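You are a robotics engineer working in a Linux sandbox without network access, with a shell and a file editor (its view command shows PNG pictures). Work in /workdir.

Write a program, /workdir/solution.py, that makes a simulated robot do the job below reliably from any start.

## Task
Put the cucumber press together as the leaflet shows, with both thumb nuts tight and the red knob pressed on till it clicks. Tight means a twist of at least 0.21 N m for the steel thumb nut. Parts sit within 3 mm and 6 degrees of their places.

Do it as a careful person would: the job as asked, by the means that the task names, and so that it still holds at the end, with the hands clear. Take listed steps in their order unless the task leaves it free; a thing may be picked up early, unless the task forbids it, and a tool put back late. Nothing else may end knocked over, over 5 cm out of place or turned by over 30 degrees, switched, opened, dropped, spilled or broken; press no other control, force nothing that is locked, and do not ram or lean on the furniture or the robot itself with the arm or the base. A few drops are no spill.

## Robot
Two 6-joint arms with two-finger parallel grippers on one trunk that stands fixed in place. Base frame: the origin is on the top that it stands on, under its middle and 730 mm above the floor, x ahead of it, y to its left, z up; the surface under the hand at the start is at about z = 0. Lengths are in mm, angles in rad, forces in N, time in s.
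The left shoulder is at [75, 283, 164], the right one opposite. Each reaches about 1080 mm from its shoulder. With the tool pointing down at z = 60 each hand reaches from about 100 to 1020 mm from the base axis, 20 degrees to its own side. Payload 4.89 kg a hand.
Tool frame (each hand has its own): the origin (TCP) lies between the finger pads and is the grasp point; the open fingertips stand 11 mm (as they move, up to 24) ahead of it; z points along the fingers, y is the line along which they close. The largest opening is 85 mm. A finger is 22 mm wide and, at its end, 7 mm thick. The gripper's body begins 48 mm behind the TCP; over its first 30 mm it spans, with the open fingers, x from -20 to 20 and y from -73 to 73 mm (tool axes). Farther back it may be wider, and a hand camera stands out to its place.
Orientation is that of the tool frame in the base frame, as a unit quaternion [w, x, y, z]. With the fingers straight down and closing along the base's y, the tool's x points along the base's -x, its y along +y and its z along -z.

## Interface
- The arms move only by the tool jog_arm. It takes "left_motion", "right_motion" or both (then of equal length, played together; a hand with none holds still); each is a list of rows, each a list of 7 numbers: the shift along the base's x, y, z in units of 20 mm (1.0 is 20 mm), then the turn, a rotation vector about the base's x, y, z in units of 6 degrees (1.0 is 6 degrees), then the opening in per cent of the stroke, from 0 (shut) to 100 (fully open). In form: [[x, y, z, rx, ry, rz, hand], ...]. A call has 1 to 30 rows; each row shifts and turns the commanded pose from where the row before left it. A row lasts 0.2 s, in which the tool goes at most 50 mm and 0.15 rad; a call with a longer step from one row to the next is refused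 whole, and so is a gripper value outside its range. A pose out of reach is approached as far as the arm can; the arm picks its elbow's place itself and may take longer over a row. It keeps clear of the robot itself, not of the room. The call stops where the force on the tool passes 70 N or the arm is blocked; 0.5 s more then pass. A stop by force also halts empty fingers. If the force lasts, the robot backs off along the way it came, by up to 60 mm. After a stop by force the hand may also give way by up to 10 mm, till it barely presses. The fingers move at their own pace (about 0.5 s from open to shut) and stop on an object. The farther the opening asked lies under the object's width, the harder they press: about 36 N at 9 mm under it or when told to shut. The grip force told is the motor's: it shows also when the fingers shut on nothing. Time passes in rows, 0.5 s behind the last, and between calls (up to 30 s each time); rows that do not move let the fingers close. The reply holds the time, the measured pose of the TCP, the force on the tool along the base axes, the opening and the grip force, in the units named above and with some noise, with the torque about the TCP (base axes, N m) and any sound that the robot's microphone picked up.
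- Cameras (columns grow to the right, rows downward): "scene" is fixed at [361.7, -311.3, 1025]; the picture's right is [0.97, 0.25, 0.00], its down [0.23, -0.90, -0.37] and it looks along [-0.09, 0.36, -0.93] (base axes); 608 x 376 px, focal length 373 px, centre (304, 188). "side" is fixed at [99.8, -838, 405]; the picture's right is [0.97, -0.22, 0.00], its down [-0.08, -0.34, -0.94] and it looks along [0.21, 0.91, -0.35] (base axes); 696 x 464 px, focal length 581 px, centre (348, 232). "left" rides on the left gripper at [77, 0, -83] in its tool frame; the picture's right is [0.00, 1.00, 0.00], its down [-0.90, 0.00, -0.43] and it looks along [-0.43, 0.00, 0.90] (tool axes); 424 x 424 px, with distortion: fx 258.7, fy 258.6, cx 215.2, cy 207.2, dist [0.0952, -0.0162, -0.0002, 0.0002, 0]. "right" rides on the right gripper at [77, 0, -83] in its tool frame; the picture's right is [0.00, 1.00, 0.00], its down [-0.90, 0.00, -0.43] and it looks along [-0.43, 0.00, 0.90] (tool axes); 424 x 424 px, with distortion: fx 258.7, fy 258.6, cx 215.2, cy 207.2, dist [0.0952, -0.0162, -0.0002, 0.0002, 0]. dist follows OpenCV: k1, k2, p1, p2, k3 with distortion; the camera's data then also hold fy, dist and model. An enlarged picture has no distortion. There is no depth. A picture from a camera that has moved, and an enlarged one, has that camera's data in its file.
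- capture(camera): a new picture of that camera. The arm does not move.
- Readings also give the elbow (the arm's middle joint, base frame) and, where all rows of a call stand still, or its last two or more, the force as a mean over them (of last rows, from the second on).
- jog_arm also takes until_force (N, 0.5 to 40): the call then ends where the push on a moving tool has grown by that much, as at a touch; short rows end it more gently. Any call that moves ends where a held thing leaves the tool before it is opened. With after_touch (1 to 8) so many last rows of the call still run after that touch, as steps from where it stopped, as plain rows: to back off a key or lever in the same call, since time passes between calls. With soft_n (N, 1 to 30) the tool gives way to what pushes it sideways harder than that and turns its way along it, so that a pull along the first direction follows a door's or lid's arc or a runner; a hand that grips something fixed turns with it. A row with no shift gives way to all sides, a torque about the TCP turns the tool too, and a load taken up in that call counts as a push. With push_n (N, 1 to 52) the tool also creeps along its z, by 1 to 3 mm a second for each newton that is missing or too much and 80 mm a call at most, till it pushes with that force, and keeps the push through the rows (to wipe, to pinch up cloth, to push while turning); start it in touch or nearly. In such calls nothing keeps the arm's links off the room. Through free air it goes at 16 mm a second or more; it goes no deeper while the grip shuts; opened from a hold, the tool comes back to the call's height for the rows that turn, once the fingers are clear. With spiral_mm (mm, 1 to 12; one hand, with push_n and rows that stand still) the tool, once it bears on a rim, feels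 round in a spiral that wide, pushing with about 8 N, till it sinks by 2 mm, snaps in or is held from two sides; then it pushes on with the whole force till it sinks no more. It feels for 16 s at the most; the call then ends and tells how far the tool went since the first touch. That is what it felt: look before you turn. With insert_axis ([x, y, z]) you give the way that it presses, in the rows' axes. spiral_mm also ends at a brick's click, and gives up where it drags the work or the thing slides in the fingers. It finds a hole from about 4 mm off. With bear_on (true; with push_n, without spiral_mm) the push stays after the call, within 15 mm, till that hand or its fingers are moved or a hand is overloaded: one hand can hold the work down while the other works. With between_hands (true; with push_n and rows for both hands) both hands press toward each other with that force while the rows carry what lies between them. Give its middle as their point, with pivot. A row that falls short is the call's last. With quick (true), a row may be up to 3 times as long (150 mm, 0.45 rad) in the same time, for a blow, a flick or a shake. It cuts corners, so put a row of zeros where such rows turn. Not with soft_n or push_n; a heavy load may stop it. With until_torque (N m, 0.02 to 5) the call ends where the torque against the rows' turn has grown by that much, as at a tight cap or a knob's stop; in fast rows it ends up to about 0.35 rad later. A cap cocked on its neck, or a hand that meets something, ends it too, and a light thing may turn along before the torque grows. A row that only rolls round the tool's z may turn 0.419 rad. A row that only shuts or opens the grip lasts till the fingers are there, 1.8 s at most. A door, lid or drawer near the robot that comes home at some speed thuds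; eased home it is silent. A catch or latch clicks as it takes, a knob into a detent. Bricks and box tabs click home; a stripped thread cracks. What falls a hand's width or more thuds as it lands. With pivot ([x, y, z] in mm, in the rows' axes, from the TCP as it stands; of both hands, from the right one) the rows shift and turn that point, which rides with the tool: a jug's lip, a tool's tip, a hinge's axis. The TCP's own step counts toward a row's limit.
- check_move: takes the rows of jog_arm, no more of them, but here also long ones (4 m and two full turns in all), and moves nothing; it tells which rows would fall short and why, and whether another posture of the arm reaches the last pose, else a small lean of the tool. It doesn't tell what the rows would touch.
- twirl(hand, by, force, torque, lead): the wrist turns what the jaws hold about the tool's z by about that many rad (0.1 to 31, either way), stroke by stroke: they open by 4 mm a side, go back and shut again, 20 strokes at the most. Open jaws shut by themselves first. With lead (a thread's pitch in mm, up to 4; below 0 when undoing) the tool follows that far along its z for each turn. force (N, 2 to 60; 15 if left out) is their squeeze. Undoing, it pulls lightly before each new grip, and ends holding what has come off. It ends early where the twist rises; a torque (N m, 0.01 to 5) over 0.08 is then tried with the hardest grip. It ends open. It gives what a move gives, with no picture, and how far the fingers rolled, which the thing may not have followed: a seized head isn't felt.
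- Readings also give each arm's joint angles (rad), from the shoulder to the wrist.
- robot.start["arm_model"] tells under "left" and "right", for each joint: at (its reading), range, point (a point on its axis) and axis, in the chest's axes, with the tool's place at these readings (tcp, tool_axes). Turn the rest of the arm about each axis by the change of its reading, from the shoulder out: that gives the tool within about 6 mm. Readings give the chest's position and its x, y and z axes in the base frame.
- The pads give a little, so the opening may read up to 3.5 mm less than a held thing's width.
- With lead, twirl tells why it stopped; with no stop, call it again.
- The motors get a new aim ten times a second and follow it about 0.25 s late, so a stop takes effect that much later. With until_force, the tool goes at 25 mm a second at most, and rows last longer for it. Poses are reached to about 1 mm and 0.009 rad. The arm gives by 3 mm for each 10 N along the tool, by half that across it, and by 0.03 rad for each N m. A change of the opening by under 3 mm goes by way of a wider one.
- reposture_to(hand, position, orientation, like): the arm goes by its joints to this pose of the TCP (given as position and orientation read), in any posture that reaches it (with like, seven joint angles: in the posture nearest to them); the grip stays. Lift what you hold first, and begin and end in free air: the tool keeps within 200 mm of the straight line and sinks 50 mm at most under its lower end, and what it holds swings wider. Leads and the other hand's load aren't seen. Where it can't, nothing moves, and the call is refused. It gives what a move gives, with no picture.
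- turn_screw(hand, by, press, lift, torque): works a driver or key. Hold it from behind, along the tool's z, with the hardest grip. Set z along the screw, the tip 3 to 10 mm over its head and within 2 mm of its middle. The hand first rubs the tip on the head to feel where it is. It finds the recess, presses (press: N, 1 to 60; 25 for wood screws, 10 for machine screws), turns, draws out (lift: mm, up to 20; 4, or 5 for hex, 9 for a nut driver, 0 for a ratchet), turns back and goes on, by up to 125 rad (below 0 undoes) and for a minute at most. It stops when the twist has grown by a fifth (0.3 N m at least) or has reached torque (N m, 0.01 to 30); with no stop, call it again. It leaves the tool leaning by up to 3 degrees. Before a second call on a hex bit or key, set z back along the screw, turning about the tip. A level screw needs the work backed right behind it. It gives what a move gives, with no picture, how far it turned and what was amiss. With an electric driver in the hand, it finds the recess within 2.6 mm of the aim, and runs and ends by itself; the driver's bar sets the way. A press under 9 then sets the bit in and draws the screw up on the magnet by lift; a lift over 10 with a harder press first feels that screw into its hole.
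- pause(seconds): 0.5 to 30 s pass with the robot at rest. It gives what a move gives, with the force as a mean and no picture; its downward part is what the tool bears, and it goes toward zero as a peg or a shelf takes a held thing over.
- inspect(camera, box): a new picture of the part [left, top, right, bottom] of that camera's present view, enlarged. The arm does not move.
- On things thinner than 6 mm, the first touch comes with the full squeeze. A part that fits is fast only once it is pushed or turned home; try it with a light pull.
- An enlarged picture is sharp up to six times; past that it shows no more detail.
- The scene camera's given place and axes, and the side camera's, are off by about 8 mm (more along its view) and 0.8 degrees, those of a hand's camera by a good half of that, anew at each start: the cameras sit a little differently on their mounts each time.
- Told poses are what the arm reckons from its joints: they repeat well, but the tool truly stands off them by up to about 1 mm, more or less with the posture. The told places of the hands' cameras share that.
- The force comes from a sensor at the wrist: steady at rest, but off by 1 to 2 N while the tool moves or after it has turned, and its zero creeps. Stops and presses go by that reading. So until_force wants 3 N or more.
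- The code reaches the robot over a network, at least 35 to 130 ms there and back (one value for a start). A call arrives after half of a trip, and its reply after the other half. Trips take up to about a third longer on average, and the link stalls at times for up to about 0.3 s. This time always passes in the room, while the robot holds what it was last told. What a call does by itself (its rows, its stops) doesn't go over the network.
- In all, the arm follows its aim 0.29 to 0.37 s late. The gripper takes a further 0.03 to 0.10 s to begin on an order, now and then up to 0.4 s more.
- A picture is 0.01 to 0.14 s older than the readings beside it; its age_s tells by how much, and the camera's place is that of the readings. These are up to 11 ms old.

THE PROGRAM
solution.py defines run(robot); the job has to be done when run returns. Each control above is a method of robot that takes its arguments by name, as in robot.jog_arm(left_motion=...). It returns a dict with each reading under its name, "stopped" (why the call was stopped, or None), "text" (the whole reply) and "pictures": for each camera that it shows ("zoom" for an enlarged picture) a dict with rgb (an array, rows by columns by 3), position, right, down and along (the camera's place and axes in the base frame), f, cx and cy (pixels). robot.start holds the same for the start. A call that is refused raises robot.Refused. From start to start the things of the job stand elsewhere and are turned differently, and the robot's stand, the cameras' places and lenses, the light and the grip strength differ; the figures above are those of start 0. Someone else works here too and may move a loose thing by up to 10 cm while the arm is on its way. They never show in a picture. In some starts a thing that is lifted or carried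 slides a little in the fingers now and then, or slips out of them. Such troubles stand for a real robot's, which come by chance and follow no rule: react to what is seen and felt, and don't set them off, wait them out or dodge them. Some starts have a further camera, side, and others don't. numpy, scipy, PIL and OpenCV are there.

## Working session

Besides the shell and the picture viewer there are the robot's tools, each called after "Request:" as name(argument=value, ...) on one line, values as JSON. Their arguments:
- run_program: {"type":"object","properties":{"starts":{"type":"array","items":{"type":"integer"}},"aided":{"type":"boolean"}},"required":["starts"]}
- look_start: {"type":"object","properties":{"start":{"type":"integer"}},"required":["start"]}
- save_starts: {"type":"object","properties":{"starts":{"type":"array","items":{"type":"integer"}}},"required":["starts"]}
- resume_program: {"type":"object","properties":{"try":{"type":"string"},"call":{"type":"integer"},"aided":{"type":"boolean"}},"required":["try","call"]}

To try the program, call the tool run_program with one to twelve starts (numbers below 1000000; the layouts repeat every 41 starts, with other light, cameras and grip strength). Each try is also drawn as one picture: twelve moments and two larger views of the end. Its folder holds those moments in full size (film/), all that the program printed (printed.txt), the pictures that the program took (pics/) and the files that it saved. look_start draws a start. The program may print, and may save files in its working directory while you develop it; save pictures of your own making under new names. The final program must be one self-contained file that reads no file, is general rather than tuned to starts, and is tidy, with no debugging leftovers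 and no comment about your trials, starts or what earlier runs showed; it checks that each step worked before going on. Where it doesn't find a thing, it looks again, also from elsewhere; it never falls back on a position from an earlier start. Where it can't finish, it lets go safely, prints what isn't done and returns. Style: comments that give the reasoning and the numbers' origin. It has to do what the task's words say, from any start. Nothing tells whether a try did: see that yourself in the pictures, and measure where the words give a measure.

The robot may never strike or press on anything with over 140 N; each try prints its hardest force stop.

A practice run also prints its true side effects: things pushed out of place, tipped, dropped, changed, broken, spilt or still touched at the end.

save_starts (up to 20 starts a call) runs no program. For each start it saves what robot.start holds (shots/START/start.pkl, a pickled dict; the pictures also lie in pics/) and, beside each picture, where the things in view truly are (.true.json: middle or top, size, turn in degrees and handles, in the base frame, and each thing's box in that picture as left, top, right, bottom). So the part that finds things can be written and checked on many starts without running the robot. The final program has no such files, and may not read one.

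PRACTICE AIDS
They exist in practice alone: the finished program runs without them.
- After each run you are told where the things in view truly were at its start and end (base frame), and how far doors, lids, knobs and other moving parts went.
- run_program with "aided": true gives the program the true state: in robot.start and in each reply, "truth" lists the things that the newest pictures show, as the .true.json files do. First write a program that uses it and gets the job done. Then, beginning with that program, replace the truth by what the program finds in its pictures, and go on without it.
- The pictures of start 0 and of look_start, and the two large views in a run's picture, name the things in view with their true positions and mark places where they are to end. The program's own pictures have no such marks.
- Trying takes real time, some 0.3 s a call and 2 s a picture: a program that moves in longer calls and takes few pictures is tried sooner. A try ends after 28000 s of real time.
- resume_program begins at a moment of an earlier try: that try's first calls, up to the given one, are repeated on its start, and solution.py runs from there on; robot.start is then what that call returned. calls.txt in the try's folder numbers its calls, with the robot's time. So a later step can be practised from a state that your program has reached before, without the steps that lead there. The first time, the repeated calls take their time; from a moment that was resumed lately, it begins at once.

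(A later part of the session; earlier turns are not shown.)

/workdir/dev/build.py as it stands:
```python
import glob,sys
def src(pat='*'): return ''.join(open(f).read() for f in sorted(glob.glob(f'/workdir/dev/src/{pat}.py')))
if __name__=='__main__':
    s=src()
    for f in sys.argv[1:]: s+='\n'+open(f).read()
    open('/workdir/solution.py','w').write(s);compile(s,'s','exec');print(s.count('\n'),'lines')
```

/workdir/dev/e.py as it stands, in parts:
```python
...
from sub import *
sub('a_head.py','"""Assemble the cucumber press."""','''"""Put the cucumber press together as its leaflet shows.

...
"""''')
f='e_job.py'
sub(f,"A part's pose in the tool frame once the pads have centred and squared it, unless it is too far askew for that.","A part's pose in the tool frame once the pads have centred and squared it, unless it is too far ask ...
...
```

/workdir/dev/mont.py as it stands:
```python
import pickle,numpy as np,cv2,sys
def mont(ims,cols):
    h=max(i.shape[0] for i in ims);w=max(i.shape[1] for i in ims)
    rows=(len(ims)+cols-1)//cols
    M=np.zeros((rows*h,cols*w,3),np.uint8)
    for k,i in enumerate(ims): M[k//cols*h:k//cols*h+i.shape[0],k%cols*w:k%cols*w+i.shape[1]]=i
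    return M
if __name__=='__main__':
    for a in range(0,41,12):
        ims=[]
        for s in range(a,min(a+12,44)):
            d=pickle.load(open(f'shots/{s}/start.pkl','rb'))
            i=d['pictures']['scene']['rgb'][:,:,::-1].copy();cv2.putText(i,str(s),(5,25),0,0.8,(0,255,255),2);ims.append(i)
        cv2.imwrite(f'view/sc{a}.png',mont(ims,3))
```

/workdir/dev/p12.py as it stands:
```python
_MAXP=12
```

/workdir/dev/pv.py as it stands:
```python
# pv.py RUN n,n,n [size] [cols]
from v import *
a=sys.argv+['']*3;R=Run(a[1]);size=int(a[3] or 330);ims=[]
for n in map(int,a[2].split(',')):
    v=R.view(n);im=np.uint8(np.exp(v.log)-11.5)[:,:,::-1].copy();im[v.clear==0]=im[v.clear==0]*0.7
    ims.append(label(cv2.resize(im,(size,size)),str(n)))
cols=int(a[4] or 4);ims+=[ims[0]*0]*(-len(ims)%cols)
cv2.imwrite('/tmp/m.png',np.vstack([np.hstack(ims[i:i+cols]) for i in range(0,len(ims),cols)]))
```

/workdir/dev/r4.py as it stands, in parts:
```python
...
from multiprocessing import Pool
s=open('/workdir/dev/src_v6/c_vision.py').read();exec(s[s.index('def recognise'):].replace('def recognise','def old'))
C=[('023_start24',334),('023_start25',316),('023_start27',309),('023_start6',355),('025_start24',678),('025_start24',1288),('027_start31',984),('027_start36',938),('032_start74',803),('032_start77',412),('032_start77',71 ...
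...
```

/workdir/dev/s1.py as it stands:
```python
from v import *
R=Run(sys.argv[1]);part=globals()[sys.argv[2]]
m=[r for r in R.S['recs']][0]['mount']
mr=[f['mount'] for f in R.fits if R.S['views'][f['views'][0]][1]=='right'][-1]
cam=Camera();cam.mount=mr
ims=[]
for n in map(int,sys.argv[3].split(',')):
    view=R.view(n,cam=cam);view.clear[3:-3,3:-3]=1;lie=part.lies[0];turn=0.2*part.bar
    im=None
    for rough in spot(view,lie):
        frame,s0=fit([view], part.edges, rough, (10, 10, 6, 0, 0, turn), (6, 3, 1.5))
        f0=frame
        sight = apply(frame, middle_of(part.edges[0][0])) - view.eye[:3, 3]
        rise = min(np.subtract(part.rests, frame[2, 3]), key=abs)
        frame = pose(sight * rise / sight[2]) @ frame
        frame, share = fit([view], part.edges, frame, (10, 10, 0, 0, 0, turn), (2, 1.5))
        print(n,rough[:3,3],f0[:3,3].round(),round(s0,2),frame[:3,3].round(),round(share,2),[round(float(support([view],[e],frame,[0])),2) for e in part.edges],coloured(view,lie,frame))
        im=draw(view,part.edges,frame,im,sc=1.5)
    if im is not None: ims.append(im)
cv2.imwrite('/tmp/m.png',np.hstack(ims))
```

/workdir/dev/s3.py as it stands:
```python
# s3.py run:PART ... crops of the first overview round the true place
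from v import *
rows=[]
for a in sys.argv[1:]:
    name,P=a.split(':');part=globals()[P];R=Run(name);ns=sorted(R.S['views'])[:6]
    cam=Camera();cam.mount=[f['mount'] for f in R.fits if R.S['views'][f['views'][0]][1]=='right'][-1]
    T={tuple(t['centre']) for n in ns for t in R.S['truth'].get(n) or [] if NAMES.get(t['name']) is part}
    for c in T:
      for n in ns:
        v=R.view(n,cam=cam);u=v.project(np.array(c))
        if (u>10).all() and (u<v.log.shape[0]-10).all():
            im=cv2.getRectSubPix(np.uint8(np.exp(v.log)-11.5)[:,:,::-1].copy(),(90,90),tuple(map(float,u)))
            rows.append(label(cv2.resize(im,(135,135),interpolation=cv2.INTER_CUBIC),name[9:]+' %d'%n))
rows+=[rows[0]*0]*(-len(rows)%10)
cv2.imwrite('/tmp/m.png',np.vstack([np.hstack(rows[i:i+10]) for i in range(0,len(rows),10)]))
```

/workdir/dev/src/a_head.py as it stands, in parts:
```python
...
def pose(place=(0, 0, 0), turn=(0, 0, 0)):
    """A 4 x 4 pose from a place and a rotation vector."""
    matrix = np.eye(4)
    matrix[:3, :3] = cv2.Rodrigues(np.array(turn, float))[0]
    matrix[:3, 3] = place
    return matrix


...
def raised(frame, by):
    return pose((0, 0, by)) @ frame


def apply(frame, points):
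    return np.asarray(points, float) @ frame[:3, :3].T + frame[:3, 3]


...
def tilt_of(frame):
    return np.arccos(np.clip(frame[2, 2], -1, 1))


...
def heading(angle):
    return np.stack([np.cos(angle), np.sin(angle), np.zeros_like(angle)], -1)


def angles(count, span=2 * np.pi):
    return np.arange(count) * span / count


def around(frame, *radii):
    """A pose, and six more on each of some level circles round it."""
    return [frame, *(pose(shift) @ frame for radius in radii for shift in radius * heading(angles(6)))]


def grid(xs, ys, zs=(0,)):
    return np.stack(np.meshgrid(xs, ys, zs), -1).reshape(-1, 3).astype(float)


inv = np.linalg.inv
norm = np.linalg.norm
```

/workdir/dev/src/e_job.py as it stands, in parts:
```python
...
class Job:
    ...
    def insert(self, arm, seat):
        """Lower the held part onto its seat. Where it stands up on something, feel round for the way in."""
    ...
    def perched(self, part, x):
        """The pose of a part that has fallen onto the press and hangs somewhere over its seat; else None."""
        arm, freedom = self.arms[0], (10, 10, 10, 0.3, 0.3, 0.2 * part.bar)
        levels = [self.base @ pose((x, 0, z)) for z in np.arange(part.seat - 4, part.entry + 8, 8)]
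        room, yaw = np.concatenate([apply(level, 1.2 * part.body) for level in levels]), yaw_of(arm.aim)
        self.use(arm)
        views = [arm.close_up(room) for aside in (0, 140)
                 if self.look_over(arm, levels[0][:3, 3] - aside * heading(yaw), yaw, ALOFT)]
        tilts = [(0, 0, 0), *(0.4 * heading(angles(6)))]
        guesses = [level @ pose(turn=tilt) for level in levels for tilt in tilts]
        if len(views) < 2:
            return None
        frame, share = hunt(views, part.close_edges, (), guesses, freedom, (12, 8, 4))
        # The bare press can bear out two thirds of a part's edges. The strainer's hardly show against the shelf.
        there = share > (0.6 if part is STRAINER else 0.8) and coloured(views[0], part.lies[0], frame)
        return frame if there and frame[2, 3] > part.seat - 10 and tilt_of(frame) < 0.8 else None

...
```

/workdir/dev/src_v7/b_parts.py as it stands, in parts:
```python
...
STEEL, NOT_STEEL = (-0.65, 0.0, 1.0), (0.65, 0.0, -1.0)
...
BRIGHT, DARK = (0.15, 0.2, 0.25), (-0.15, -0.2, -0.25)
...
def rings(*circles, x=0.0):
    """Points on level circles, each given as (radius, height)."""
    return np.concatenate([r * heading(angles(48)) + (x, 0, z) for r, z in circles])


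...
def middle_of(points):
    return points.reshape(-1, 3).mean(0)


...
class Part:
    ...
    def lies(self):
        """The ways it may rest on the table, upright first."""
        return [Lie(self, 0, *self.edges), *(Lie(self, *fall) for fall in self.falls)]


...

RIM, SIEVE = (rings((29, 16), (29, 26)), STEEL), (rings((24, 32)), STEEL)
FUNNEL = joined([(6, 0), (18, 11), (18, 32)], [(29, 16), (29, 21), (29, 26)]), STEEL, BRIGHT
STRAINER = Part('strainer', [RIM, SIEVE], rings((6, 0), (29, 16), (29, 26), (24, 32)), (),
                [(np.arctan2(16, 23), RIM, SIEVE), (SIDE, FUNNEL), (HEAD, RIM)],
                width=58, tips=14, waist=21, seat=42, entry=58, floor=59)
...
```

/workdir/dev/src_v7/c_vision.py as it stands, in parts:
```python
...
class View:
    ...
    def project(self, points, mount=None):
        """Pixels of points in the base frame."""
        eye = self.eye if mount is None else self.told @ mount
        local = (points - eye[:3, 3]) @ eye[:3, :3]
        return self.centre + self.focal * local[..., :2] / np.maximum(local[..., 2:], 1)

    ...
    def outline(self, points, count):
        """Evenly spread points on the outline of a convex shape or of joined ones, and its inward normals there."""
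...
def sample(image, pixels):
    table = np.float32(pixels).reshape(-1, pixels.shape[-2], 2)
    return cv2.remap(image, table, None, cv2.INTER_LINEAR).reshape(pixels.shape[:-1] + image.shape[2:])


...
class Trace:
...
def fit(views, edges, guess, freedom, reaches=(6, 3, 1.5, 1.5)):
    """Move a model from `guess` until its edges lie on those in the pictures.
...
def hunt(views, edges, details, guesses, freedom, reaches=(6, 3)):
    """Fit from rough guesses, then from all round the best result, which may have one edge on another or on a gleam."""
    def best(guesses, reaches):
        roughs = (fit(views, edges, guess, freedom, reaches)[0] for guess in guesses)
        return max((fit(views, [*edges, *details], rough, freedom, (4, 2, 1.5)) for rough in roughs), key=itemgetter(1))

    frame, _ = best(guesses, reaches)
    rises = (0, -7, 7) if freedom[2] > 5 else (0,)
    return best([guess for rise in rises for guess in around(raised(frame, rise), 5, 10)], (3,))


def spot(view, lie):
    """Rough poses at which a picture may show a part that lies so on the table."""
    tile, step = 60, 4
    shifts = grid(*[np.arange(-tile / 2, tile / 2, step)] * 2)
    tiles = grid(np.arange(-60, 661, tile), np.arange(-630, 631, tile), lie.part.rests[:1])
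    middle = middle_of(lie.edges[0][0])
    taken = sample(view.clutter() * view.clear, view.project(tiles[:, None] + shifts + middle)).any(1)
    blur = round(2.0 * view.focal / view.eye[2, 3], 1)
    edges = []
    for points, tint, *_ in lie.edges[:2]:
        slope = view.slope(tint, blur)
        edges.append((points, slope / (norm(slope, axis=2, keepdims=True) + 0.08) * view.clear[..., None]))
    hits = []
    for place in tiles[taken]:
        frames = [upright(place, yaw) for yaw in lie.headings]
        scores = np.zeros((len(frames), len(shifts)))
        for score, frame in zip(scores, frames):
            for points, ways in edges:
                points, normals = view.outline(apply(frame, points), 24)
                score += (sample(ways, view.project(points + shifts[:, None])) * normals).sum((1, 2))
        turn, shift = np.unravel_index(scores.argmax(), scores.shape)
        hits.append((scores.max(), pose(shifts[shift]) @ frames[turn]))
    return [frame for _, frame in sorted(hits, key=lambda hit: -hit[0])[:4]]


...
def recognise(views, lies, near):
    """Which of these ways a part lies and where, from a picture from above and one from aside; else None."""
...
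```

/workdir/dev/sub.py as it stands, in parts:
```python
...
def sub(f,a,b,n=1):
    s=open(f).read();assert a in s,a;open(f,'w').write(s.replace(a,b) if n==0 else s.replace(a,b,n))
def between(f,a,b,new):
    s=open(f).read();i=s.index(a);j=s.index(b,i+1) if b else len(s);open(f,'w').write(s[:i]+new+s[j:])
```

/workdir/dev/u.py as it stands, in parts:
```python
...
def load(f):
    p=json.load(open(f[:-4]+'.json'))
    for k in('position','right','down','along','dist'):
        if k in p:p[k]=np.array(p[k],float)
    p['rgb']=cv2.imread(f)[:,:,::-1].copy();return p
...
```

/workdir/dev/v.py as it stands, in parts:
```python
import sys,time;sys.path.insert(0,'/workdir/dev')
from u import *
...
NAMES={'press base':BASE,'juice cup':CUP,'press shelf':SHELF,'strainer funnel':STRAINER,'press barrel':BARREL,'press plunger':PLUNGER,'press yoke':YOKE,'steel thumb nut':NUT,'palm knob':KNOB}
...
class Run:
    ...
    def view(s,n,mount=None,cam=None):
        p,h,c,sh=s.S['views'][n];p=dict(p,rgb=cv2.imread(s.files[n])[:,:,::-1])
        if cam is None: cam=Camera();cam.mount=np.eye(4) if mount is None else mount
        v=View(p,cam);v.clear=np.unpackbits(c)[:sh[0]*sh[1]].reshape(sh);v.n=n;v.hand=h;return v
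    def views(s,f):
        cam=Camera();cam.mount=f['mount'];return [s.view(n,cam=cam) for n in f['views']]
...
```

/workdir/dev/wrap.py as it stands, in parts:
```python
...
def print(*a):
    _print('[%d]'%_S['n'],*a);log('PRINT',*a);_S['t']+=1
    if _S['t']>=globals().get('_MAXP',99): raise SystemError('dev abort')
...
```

```bash
cd /workdir/dev; cat > r5.py <<'EOF'
# r5.py PARTNAME PATTERN.. : accuracy of recognise for one part on recorded looks
from v import *
from multiprocessing import Pool
np.set_printoptions(precision=1,suppress=True);cv2.setNumThreads(1)
P=globals()[sys.argv[1]]
def one(name):
    try: R=Run(name)
    except Exception: return []
    out=[]
    for r in [r for r in R.S.get('recs',[]) if r['name']==P.name][:5]:
        t,near=r['true'],r['near'];views=R.views(r);res=recognise(views,P.lies[:r['n']],near)
        there=bool(t and NAMES.get(t['name']) is P and norm(near[:2,3]-t['centre'][:2])<45 and t['centre'][2]<60)
        if res:
            f=res[1]@res[0].pose;e=apply(f,(0,0,P.height/2))-t['centre'];q=fit(views,[*res[0].edges,*res[0].details],res[1],(.1,.1,.1,0,0,0),(1.5,))[1]
            out.append((name,r['views'][0],there,t['name'],t['tilt'],e,round(np.degrees(tilt_of(f))),round(float(q),2)))
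        elif there: out.append((name,r['views'][0],there,t['name'],t['tilt'],None,0,0))
    return out
if __name__=='__main__':
    names=sorted(d.split('/')[-1] for p in sys.argv[2:] for d in glob.glob('/workdir/runs/%s*'%p))
    A=[o for out in Pool(2).imap(one,names,1) for o in out];G=[]
    for o in A:
        if o[2] and o[5] is not None and norm(o[5])<4 and abs(o[6]-o[4])<7: G.append(o)
        else: print(*o)
    U=[o for o in G if o[4]<5];E=np.array([o[5] for o in U])
    print(len(G),'good; upright err mean',E.mean(0),'sd',E.std(0),'max',abs(E).max(0),'q',np.percentile([o[7] for o in U],[0,5,20,50]).round(2).tolist())
EOF
time python3 r5.py STRAINER 030 032 034 036 037 | tail -20
python3 - <<'EOF'
import sys;sys.path.insert(0,'/workdir/dev')
from sub import *
sub('b_parts.py',"(rings((24, 32)), STEEL)\n","(rings((24, 32)), DARK, STEEL)\n")
EOF
python3 r5.py STRAINER 030 032 034 036 037 | tail -20;  python3 s2.py STRAINER | tail
```

```text
62 good; upright err mean [ 0.  -0.   0.2] sd [0.5 0.7 0.6] max [1.6 2.4 1.8] q [0.73, 0.81, 0.92, 1.0]
034_start87 231 True strainer funnel 35 [-0.5 -2.4  0.2] 9 0.61
61 good; upright err mean [ 0.  -0.   0.5] sd [0.5 0.7 0.8] max [1.5 2.5 2.5] q [0.9, 0.93, 0.97, 1.0]
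020_start8 STRAINER 9 []
028_start38 STRAINER 1 [0.79]
032_start70 STRAINER 9 []
032_start79 STRAINER 1 [0.88]
112 runs
STRAINER [0.   0.75 0.81 0.87]
real	1m7.867s
user	2m10.082s
sys	0m0.467s
```

```bash
cd /workdir/dev; python3 s1.py 020_start8 STRAINER $(python3 -c "
import pickle;print(','.join(map(str,sorted(pickle.load(open('/workdir/runs/020_start8/rec.pkl','rb'))['views'])[:6])))") 2>&1 | awk '{print}' | sort -k1,1n -s | head -0
python3 s3.py 020_start8:STRAINER 032_start70:STRAINER 028_start38:STRAINER 032_start79:STRAINER; cp /tmp/m.png /tmp/a.png; python3 pv.py 034_start87 231,228 300 4; python3 -c "
import cv2,numpy as np
a=cv2.imread('/tmp/a.png');b=cv2.imread('/tmp/m.png');b=np.pad(b,((0,0),(0,a.shape[1]-b.shape[1]),(0,0)));cv2.imwrite('/tmp/m.png',np.vstack([a,b]))"; ../dev/L 034_start87 180 240 | grep -E "RECOG|PRINT"
```

```text
 RECOG shelf [191,188] [305. -14.] tilt 5 q0.99 [319.9 -23.2 10.2] TRUE press shelf [320.0,-23.0,11.0] tilt 175
 RECOG strainer [231,228] [ 273. -144.] tilt 36 q0.84 [ 274. -141.6 17.5] TRUE strainer funnel [274.0,-142.0,17.0] tilt 35
```

View /tmp/m.png

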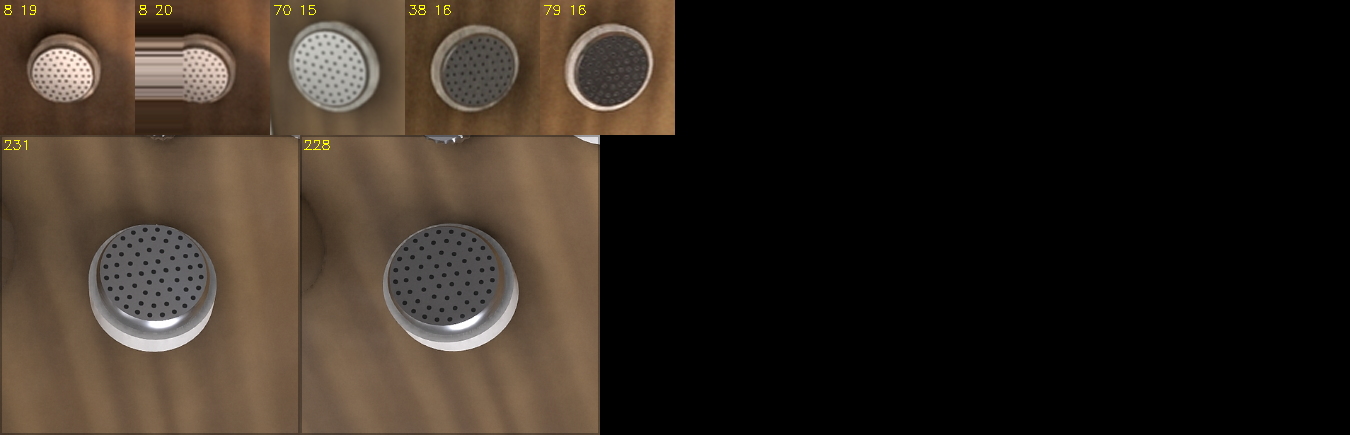

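```bash
cd /workdir/dev; python3 - <<'EOF'
import sys;sys.path.insert(0,'/workdir/dev')
from sub import *
sub('c_vision.py',"""            for points, ways in edges:
                points, normals = view.outline(apply(frame, points), 24)
                score += (sample(ways, view.project(points + shifts[:, None])) * normals).sum((1, 2))
""","""            for inner, (points, ways) in enumerate(edges):
                points, normals = view.outline(apply(frame, points), 24)
                rise = (sample(ways, view.project(points + shifts[:, None])) * normals).sum((1, 2))
                # A flat steel face may be dark or flare up, so an inner edge counts whichever way it steps.
                score += abs(rise) if inner else rise
""")
EOF
python3 r5.py STRAINER 023 024 025 027 028 029 03 | tail -20;  python3 s2.py STRAINER | tail
sed -i 's/(rings((24, 32)), DARK, STEEL)/(rings((24, 32)), STEEL, DARK)/' src/b_parts.py
python3 r5.py STRAINER 023 024 025 027 028 029 03 | tail -20;  python3 s2.py STRAINER | tail
```

```text
034_start87 231 True strainer funnel 35 [-0.5 -2.3  0.2] 9 0.62
121 good; upright err mean [ 0.1 -0.   0.6] sd [0.5 0.6 0.7] max [1.5 2.5 2.5] q [0.84, 0.92, 0.96, 0.99]
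032_start79 STRAINER 1 [0.88]
112 runs
STRAINER [0.7  0.77 0.82 0.87]
Still running in the background as job /tmp/bash_jobs.1000/2542007b0a41 (pid 12554).
```

```bash
tail -n +6 /tmp/bash_jobs.1000/2542007b0a41/stdout | tail -12; cd /workdir/dev; cat r1.py | head -30
```

```text
034_start87 231 True strainer funnel 35 [-0.5 -2.8  0.3] 8 0.64
121 good; upright err mean [ 0.1 -0.   0.6] sd [0.5 0.6 0.7] max [1.5 2.  2.5] q [0.84, 0.92, 0.96, 0.99]
112 runs
STRAINER [0.7  0.77 0.82 0.87]
# r1.py RUN viewnr : all trials of one recognise call
from v import *
np.set_printoptions(precision=1,suppress=True)
R=Run(sys.argv[1]);rec=[r for r in R.S['recs'] if r['views'][0]==int(sys.argv[2])][0]
P=[p for p in NAMES.values() if p.name==rec['name']][0];views=R.views(rec);near=rec['near'];print(rec['true'])
for lie in P.lies:
    edges, turn = [*lie.edges, *lie.details], 0.2 * lie.oblong
    roughs = [rough for rough in spot(views[0], lie) if apart(rough, near) < 50][:2]
    if lie.oblong and lie.tilt: roughs += [rough @ upright((0, 0, 0), np.pi) for rough in roughs]
    trials = [(0, rest, (10, 10, 1, 0, 0, turn)) for rest in lie.part.rests]+[(0.12, height, (10, 10, 10, 0.3, 0.3, turn)) for height in (5, 13)]
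    for rough in roughs:
        o=[]
        for doubt,height,freedom in trials:
            frame, _ = fit(views, lie.edges, raised(rough, height - rough[2, 3]), freedom, (6, 3))
            frame, share = fit(views, edges, frame, freedom, (4, 2, 1.5))
            o.append('q%.2f t%.0f y%.0f z%.0f c%d'%(share,np.degrees(tilt_of(frame@lie.pose)),np.degrees(yaw_of(frame)),apply(frame, lie.body)[:, 2].min(),coloured(views[0],lie,frame)))
        print('%.0f'%np.degrees(lie.tilt),rough[:3,3],'%.0f'%np.degrees(yaw_of(rough)),' | '.join(o))
```

```bash
cd /workdir/dev; python3 - <<'EOF'
import sys;sys.path.insert(0,'/workdir/dev')
from sub import *
sub('c_vision.py',"""    rises = (0, -7, 7) if freedom[2] > 5 else (0,)
    return best([guess for rise in rises for guess in around(raised(frame, rise), 5, 10)], (3,))
""","""    guesses, middle = around(frame, 5, 10), pose(middle_of(edges[0][0]))
    if freedom[3]:
        guesses = [raised(guess, rise) for rise in (0, -7, 7) for guess in guesses]
        guesses += [frame @ middle @ pose(turn=tilt) @ inv(middle) for tilt in 0.45 * heading(angles(8))]
    return best(guesses, (3,))
""")
EOF
python3 r5.py STRAINER 034 | tail -5; (timeout 1500 python3 r2.py 023 025 027 032 034 035 036 037 > /tmp/r2.txt 2>&1 &) ; sleep 560; cut -c1-150 /tmp/r2.txt | tail -30
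```

```text
034_start87 231 True strainer funnel 35 [-0.5 -2.8  0.3] 8 0.64
12 good; upright err mean [0.2 0.2 0.7] sd [0.5 0.6 0.6] max [1.  1.3 2.3] q [0.93, 0.94, 0.96, 1.0]
Still running in the background as job /tmp/bash_jobs.1000/f25dc46b21be (pid 12742).
```

```bash
cd /workdir/dev; cat > r6.py <<'EOF'
from v import *
np.set_printoptions(precision=1,suppress=True)
R=Run('034_start87');rec=[r for r in R.S['recs'] if r['views'][0]==231][0];views=R.views(rec);print(rec['n'])
old=[f for f in R.fits if f['who']=='recog' and f['views'][0]==231][0]['frame']
E=STRAINER.edges
f,q=fit(views,E,old,(10,10,10,.3,.3,0),(4,2,1.5));print('from true',q,np.degrees(tilt_of(f)),f[:3,3],apply(f,STRAINER.body)[:,2].min())
lie,fr=recognise(views,STRAINER.lies[:1],rec['near']);print(fr[:3,3])
for rough in spot(views[0],lie): print(rough[:3,3])
m=pose(middle_of(E[0][0]))
for t in 0.45*heading(angles(8)):
    g=fr@m@pose(turn=t)@inv(m);o=[]
    for re in ((3,),(6,3)):
        f,_=fit(views,E,g,(10,10,10,.3,.3,0),re);f,q=fit(views,E,f,(10,10,10,.3,.3,0),(4,2,1.5));o+=[round(float(q),2),round(np.degrees(tilt_of(f)))]
    print(o)
l,f=recognise(views,STRAINER.lies,rec['near']);print(l.tilt,f[:3,3])
EOF
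python3 r6.py; cut -c1-150 /tmp/r2.txt | tail -30
```

```text
1
from true 0.9527899189602049 35.611006218864844 [ 277.3 -132.9    4.5] 0.6458865710569732
[ 275.4 -143.5    1.5]
[ 274. -144.    0.]
[ 266. -140.    0.]
[ 294. -120.    0.]
[262. -96.   0.]
[0.94, 36, 0.94, 36]
[0.68, 29, 0.95, 36]
[0.5, 14, 0.47, 17]
[0.43, 8, 0.41, 0]
[0.47, 17, 0.47, 17]
[0.46, 20, 0.41, 20]
[0.56, 29, 0.51, 31]
[0.97, 36, 0.97, 36]
0.6078019961139605 [ 273.  -144.4    0.8]
023_start24 334 strainer: none; true strainer funnel tilt 15 z 25.0 (11.8s)
023_start25 316 yoke: none; true press yoke tilt 170 z 18.0 (8.3s)
023_start27 309 juice cup: none; true juice cup tilt 0 z 13.0 (5.8s)
023_start3 308 thumb nut: tilt 90 err [ 1.8  3.5 -1.1]; true steel thumb nut tilt 90 z 15.0 (8.8s)
023_start6 355 plunger: none; true press plunger tilt 104 z 16.0 (3.8s)
025_start24 678 yoke: none; true press yoke tilt 90 z 17.0 (5.0s)
025_start24 788 yoke: none; true press yoke tilt 90 z 17.0 (5.2s)
025_start24 882 yoke: none; true press yoke tilt 90 z 17.0 (4.8s)
025_start24 931 yoke: none; true press yoke tilt 90 z 17.0 (5.2s)
025_start24 1038 yoke: none; true press yoke tilt 90 z 17.0 (3.3s)
025_start24 1130 yoke: none; true press yoke tilt 90 z 17.0 (5.4s)
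025_start24 1185 yoke: none; true press yoke tilt 90 z 17.0 (5.5s)
025_start24 1288 yoke: none; true press yoke tilt 90 z 17.0 (5.0s)
025_start24 1430 yoke: none; true press yoke tilt 90 z 17.0 (5.6s)
```

```bash
cd /workdir/dev; pkill -f r2.py; python3 - <<'EOF'
import sys;sys.path.insert(0,'/workdir/dev')
from sub import *
between('c_vision.py',"    guesses, middle = around(frame, 5, 10)","\n\ndef spot","""    if not freedom[3]:
        return best(around(frame, 5, 10), (3,))
    frame, _ = best([guess for rise in (0, -7, 7) for guess in around(raised(frame, rise), 5, 10)], (3,))
    middle = pose(middle_of(edges[0][0]))
    return best([frame @ middle @ tilt @ inv(middle) for tilt in tilts(0.4)], (3,))
""")
sub('a_head.py','''def grid(''','''def tilts(angle):
    """No turn, and six turns by an angle about level axes."""
    return [pose(), *(pose(turn=turn) for turn in angle * heading(angles(6)))]


def grid(''')
sub('e_job.py',"""        tilts = [(0, 0, 0), *(0.4 * heading(angles(6)))]
        guesses = [level @ pose(turn=tilt) for level in levels for tilt in tilts]
        if len(views) < 2:
            return None
""","""        if len(views) < 2:
            return None
        guesses = [level @ tilt for level in levels for tilt in tilts(0.4)]
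""")
EOF
sed -n '/^def hunt/,/^def spot/p' src/c_vision.py; python3 r5.py STRAINER 034 | tail -5; sed -i "s#^s=open('/workdir/dev/src_v6.*#G={};exec(''.join(open('/workdir/dev/src_v7/'+f+'.py').read() for f in('a_head','b_parts','c_vision')),G);old=lambda v,l,n:G['recognise'](v,[p for p in G.values() if isinstance(p,G['Part']) and p.name==l[0].part.name][0].lies,n)#" r4.py; python3 r4.py | cut -c1-200
```

```text
def hunt(views, edges, details, guesses, freedom, reaches=(6, 3)):
    """Fit from rough guesses, then from all round the best result, which may have one edge on another or on a gleam."""
    def best(guesses, reaches):
        roughs = (fit(views, edges, guess, freedom, reaches)[0] for guess in guesses)
        return max((fit(views, [*edges, *details], rough, freedom, (4, 2, 1.5)) for rough in roughs), key=itemgetter(1))

    frame, _ = best(guesses, reaches)
    if not freedom[3]:
        return best(around(frame, 5, 10), (3,))
    frame, _ = best([guess for rise in (0, -7, 7) for guess in around(raised(frame, rise), 5, 10)], (3,))
    middle = pose(middle_of(edges[0][0]))
    return best([frame @ middle @ tilt @ inv(middle) for tilt in tilts(0.4)], (3,))


def spot(view, lie):
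13 good; upright err mean [0.2 0.2 0.6] sd [0.5 0.7 0.6] max [1.  1.3 2.3] q [0.93, 0.94, 0.98, 1.0]
023_start24 334 strainer true funnel [ 351. -248.   25.] 15: | none | [ 350. -248.   24.] t10 q0.43 sh1.0,1.0
023_start25 316 yoke true yoke [230.  23.  18.] 170: | none | none
023_start27 309 juice cup true cup [ 298. -284.   13.] 0: | none | none
023_start6 355 plunger true plunger [ 194. -382.   16.] 104: | none | none
025_start24 678 yoke true yoke [272.  46.  17.] 90: | [272.  46.  17.] t90 q0.89 sh1.0,1.0 | [272.  46.  17.] t90 q0.89 sh1.0,1.0
025_start24 1288 yoke true yoke [272.  46.  17.] 90: | [273.  46.  16.] t90 q0.97 sh0.9,1.0 | [273.  46.  16.] t90 q0.97 sh0.9,1.0
027_start31 984 strainer true cell [ 255. -515.   25.] 0: | [ 237. -595.   29.] t90 q0.51 sh0.5,0.6 | [ 237. -595.   29.] t90 q0.51 sh0.5,0.6
027_start36 938 thumb nut true nut [329. 238.  11.] 34: | [329. 236.  14.] t159 q0.90 sh1.0,1.0 | [328. 236.  13.] t159 q0.89 sh1.0,1.0
032_start74 803 yoke true nut [ 441. -293.    8.] 0: | none | none
032_start77 412 yoke true knob [ 426. -145.   13.] 0: | none | none
032_start77 715 yoke true knob [ 426. -145.   13.] 0: | none | none
032_start77 752 yoke true leaflet [635. -35. 133.] 0: | none | none
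032_start77 789 yoke true knob [ 426. -145.   13.] 0: | none | none
035_start98 470 barrel true barrel [ 227. -254.   28.] 90: | [ 227. -254.   28.] t90 q0.59 sh1.0,1.0 | [ 227. -254.   28.] t90 q0.59 sh1.0,1.0
035_start98 537 barrel true barrel [ 227. -254.   28.] 90: | [ 227. -254.   28.] t90 q0.68 sh1.0,1.0 | [ 227. -254.   28.] t90 q0.68 sh1.0,1.0
```

```bash
cd /workdir/dev; python3 s2.py BARREL,NUT > /tmp/s2b.txt; tail -2 /tmp/s2b.txt; for f in /tmp/s2.txt /tmp/s2b.txt; do grep -E "start.* (NUT|BARREL)" $f | awk '{print $2,$3}' | sort | uniq -c | tr '\n' ';'; echo; done; python3 s2.py SHELF 034 | tail -5; cd ..; python3 dev/build.py dev/wrap.py dev/p12.py
```

```text
BARREL [0.54 0.89 0.96 1.  ]
NUT [0.48 0.68 0.78 0.88]
      2 BARREL 0;      3 NUT 1;     12 NUT 2;      7 NUT 3;
      1 BARREL 0;      1 BARREL 1;      3 NUT 1;     11 NUT 2;      2 NUT 3;
037_start114 SHELF 0 [0.41, 0.58]
32 runs
SHELF [0.58 0.75 0.97 1.  ]
1576 lines
```

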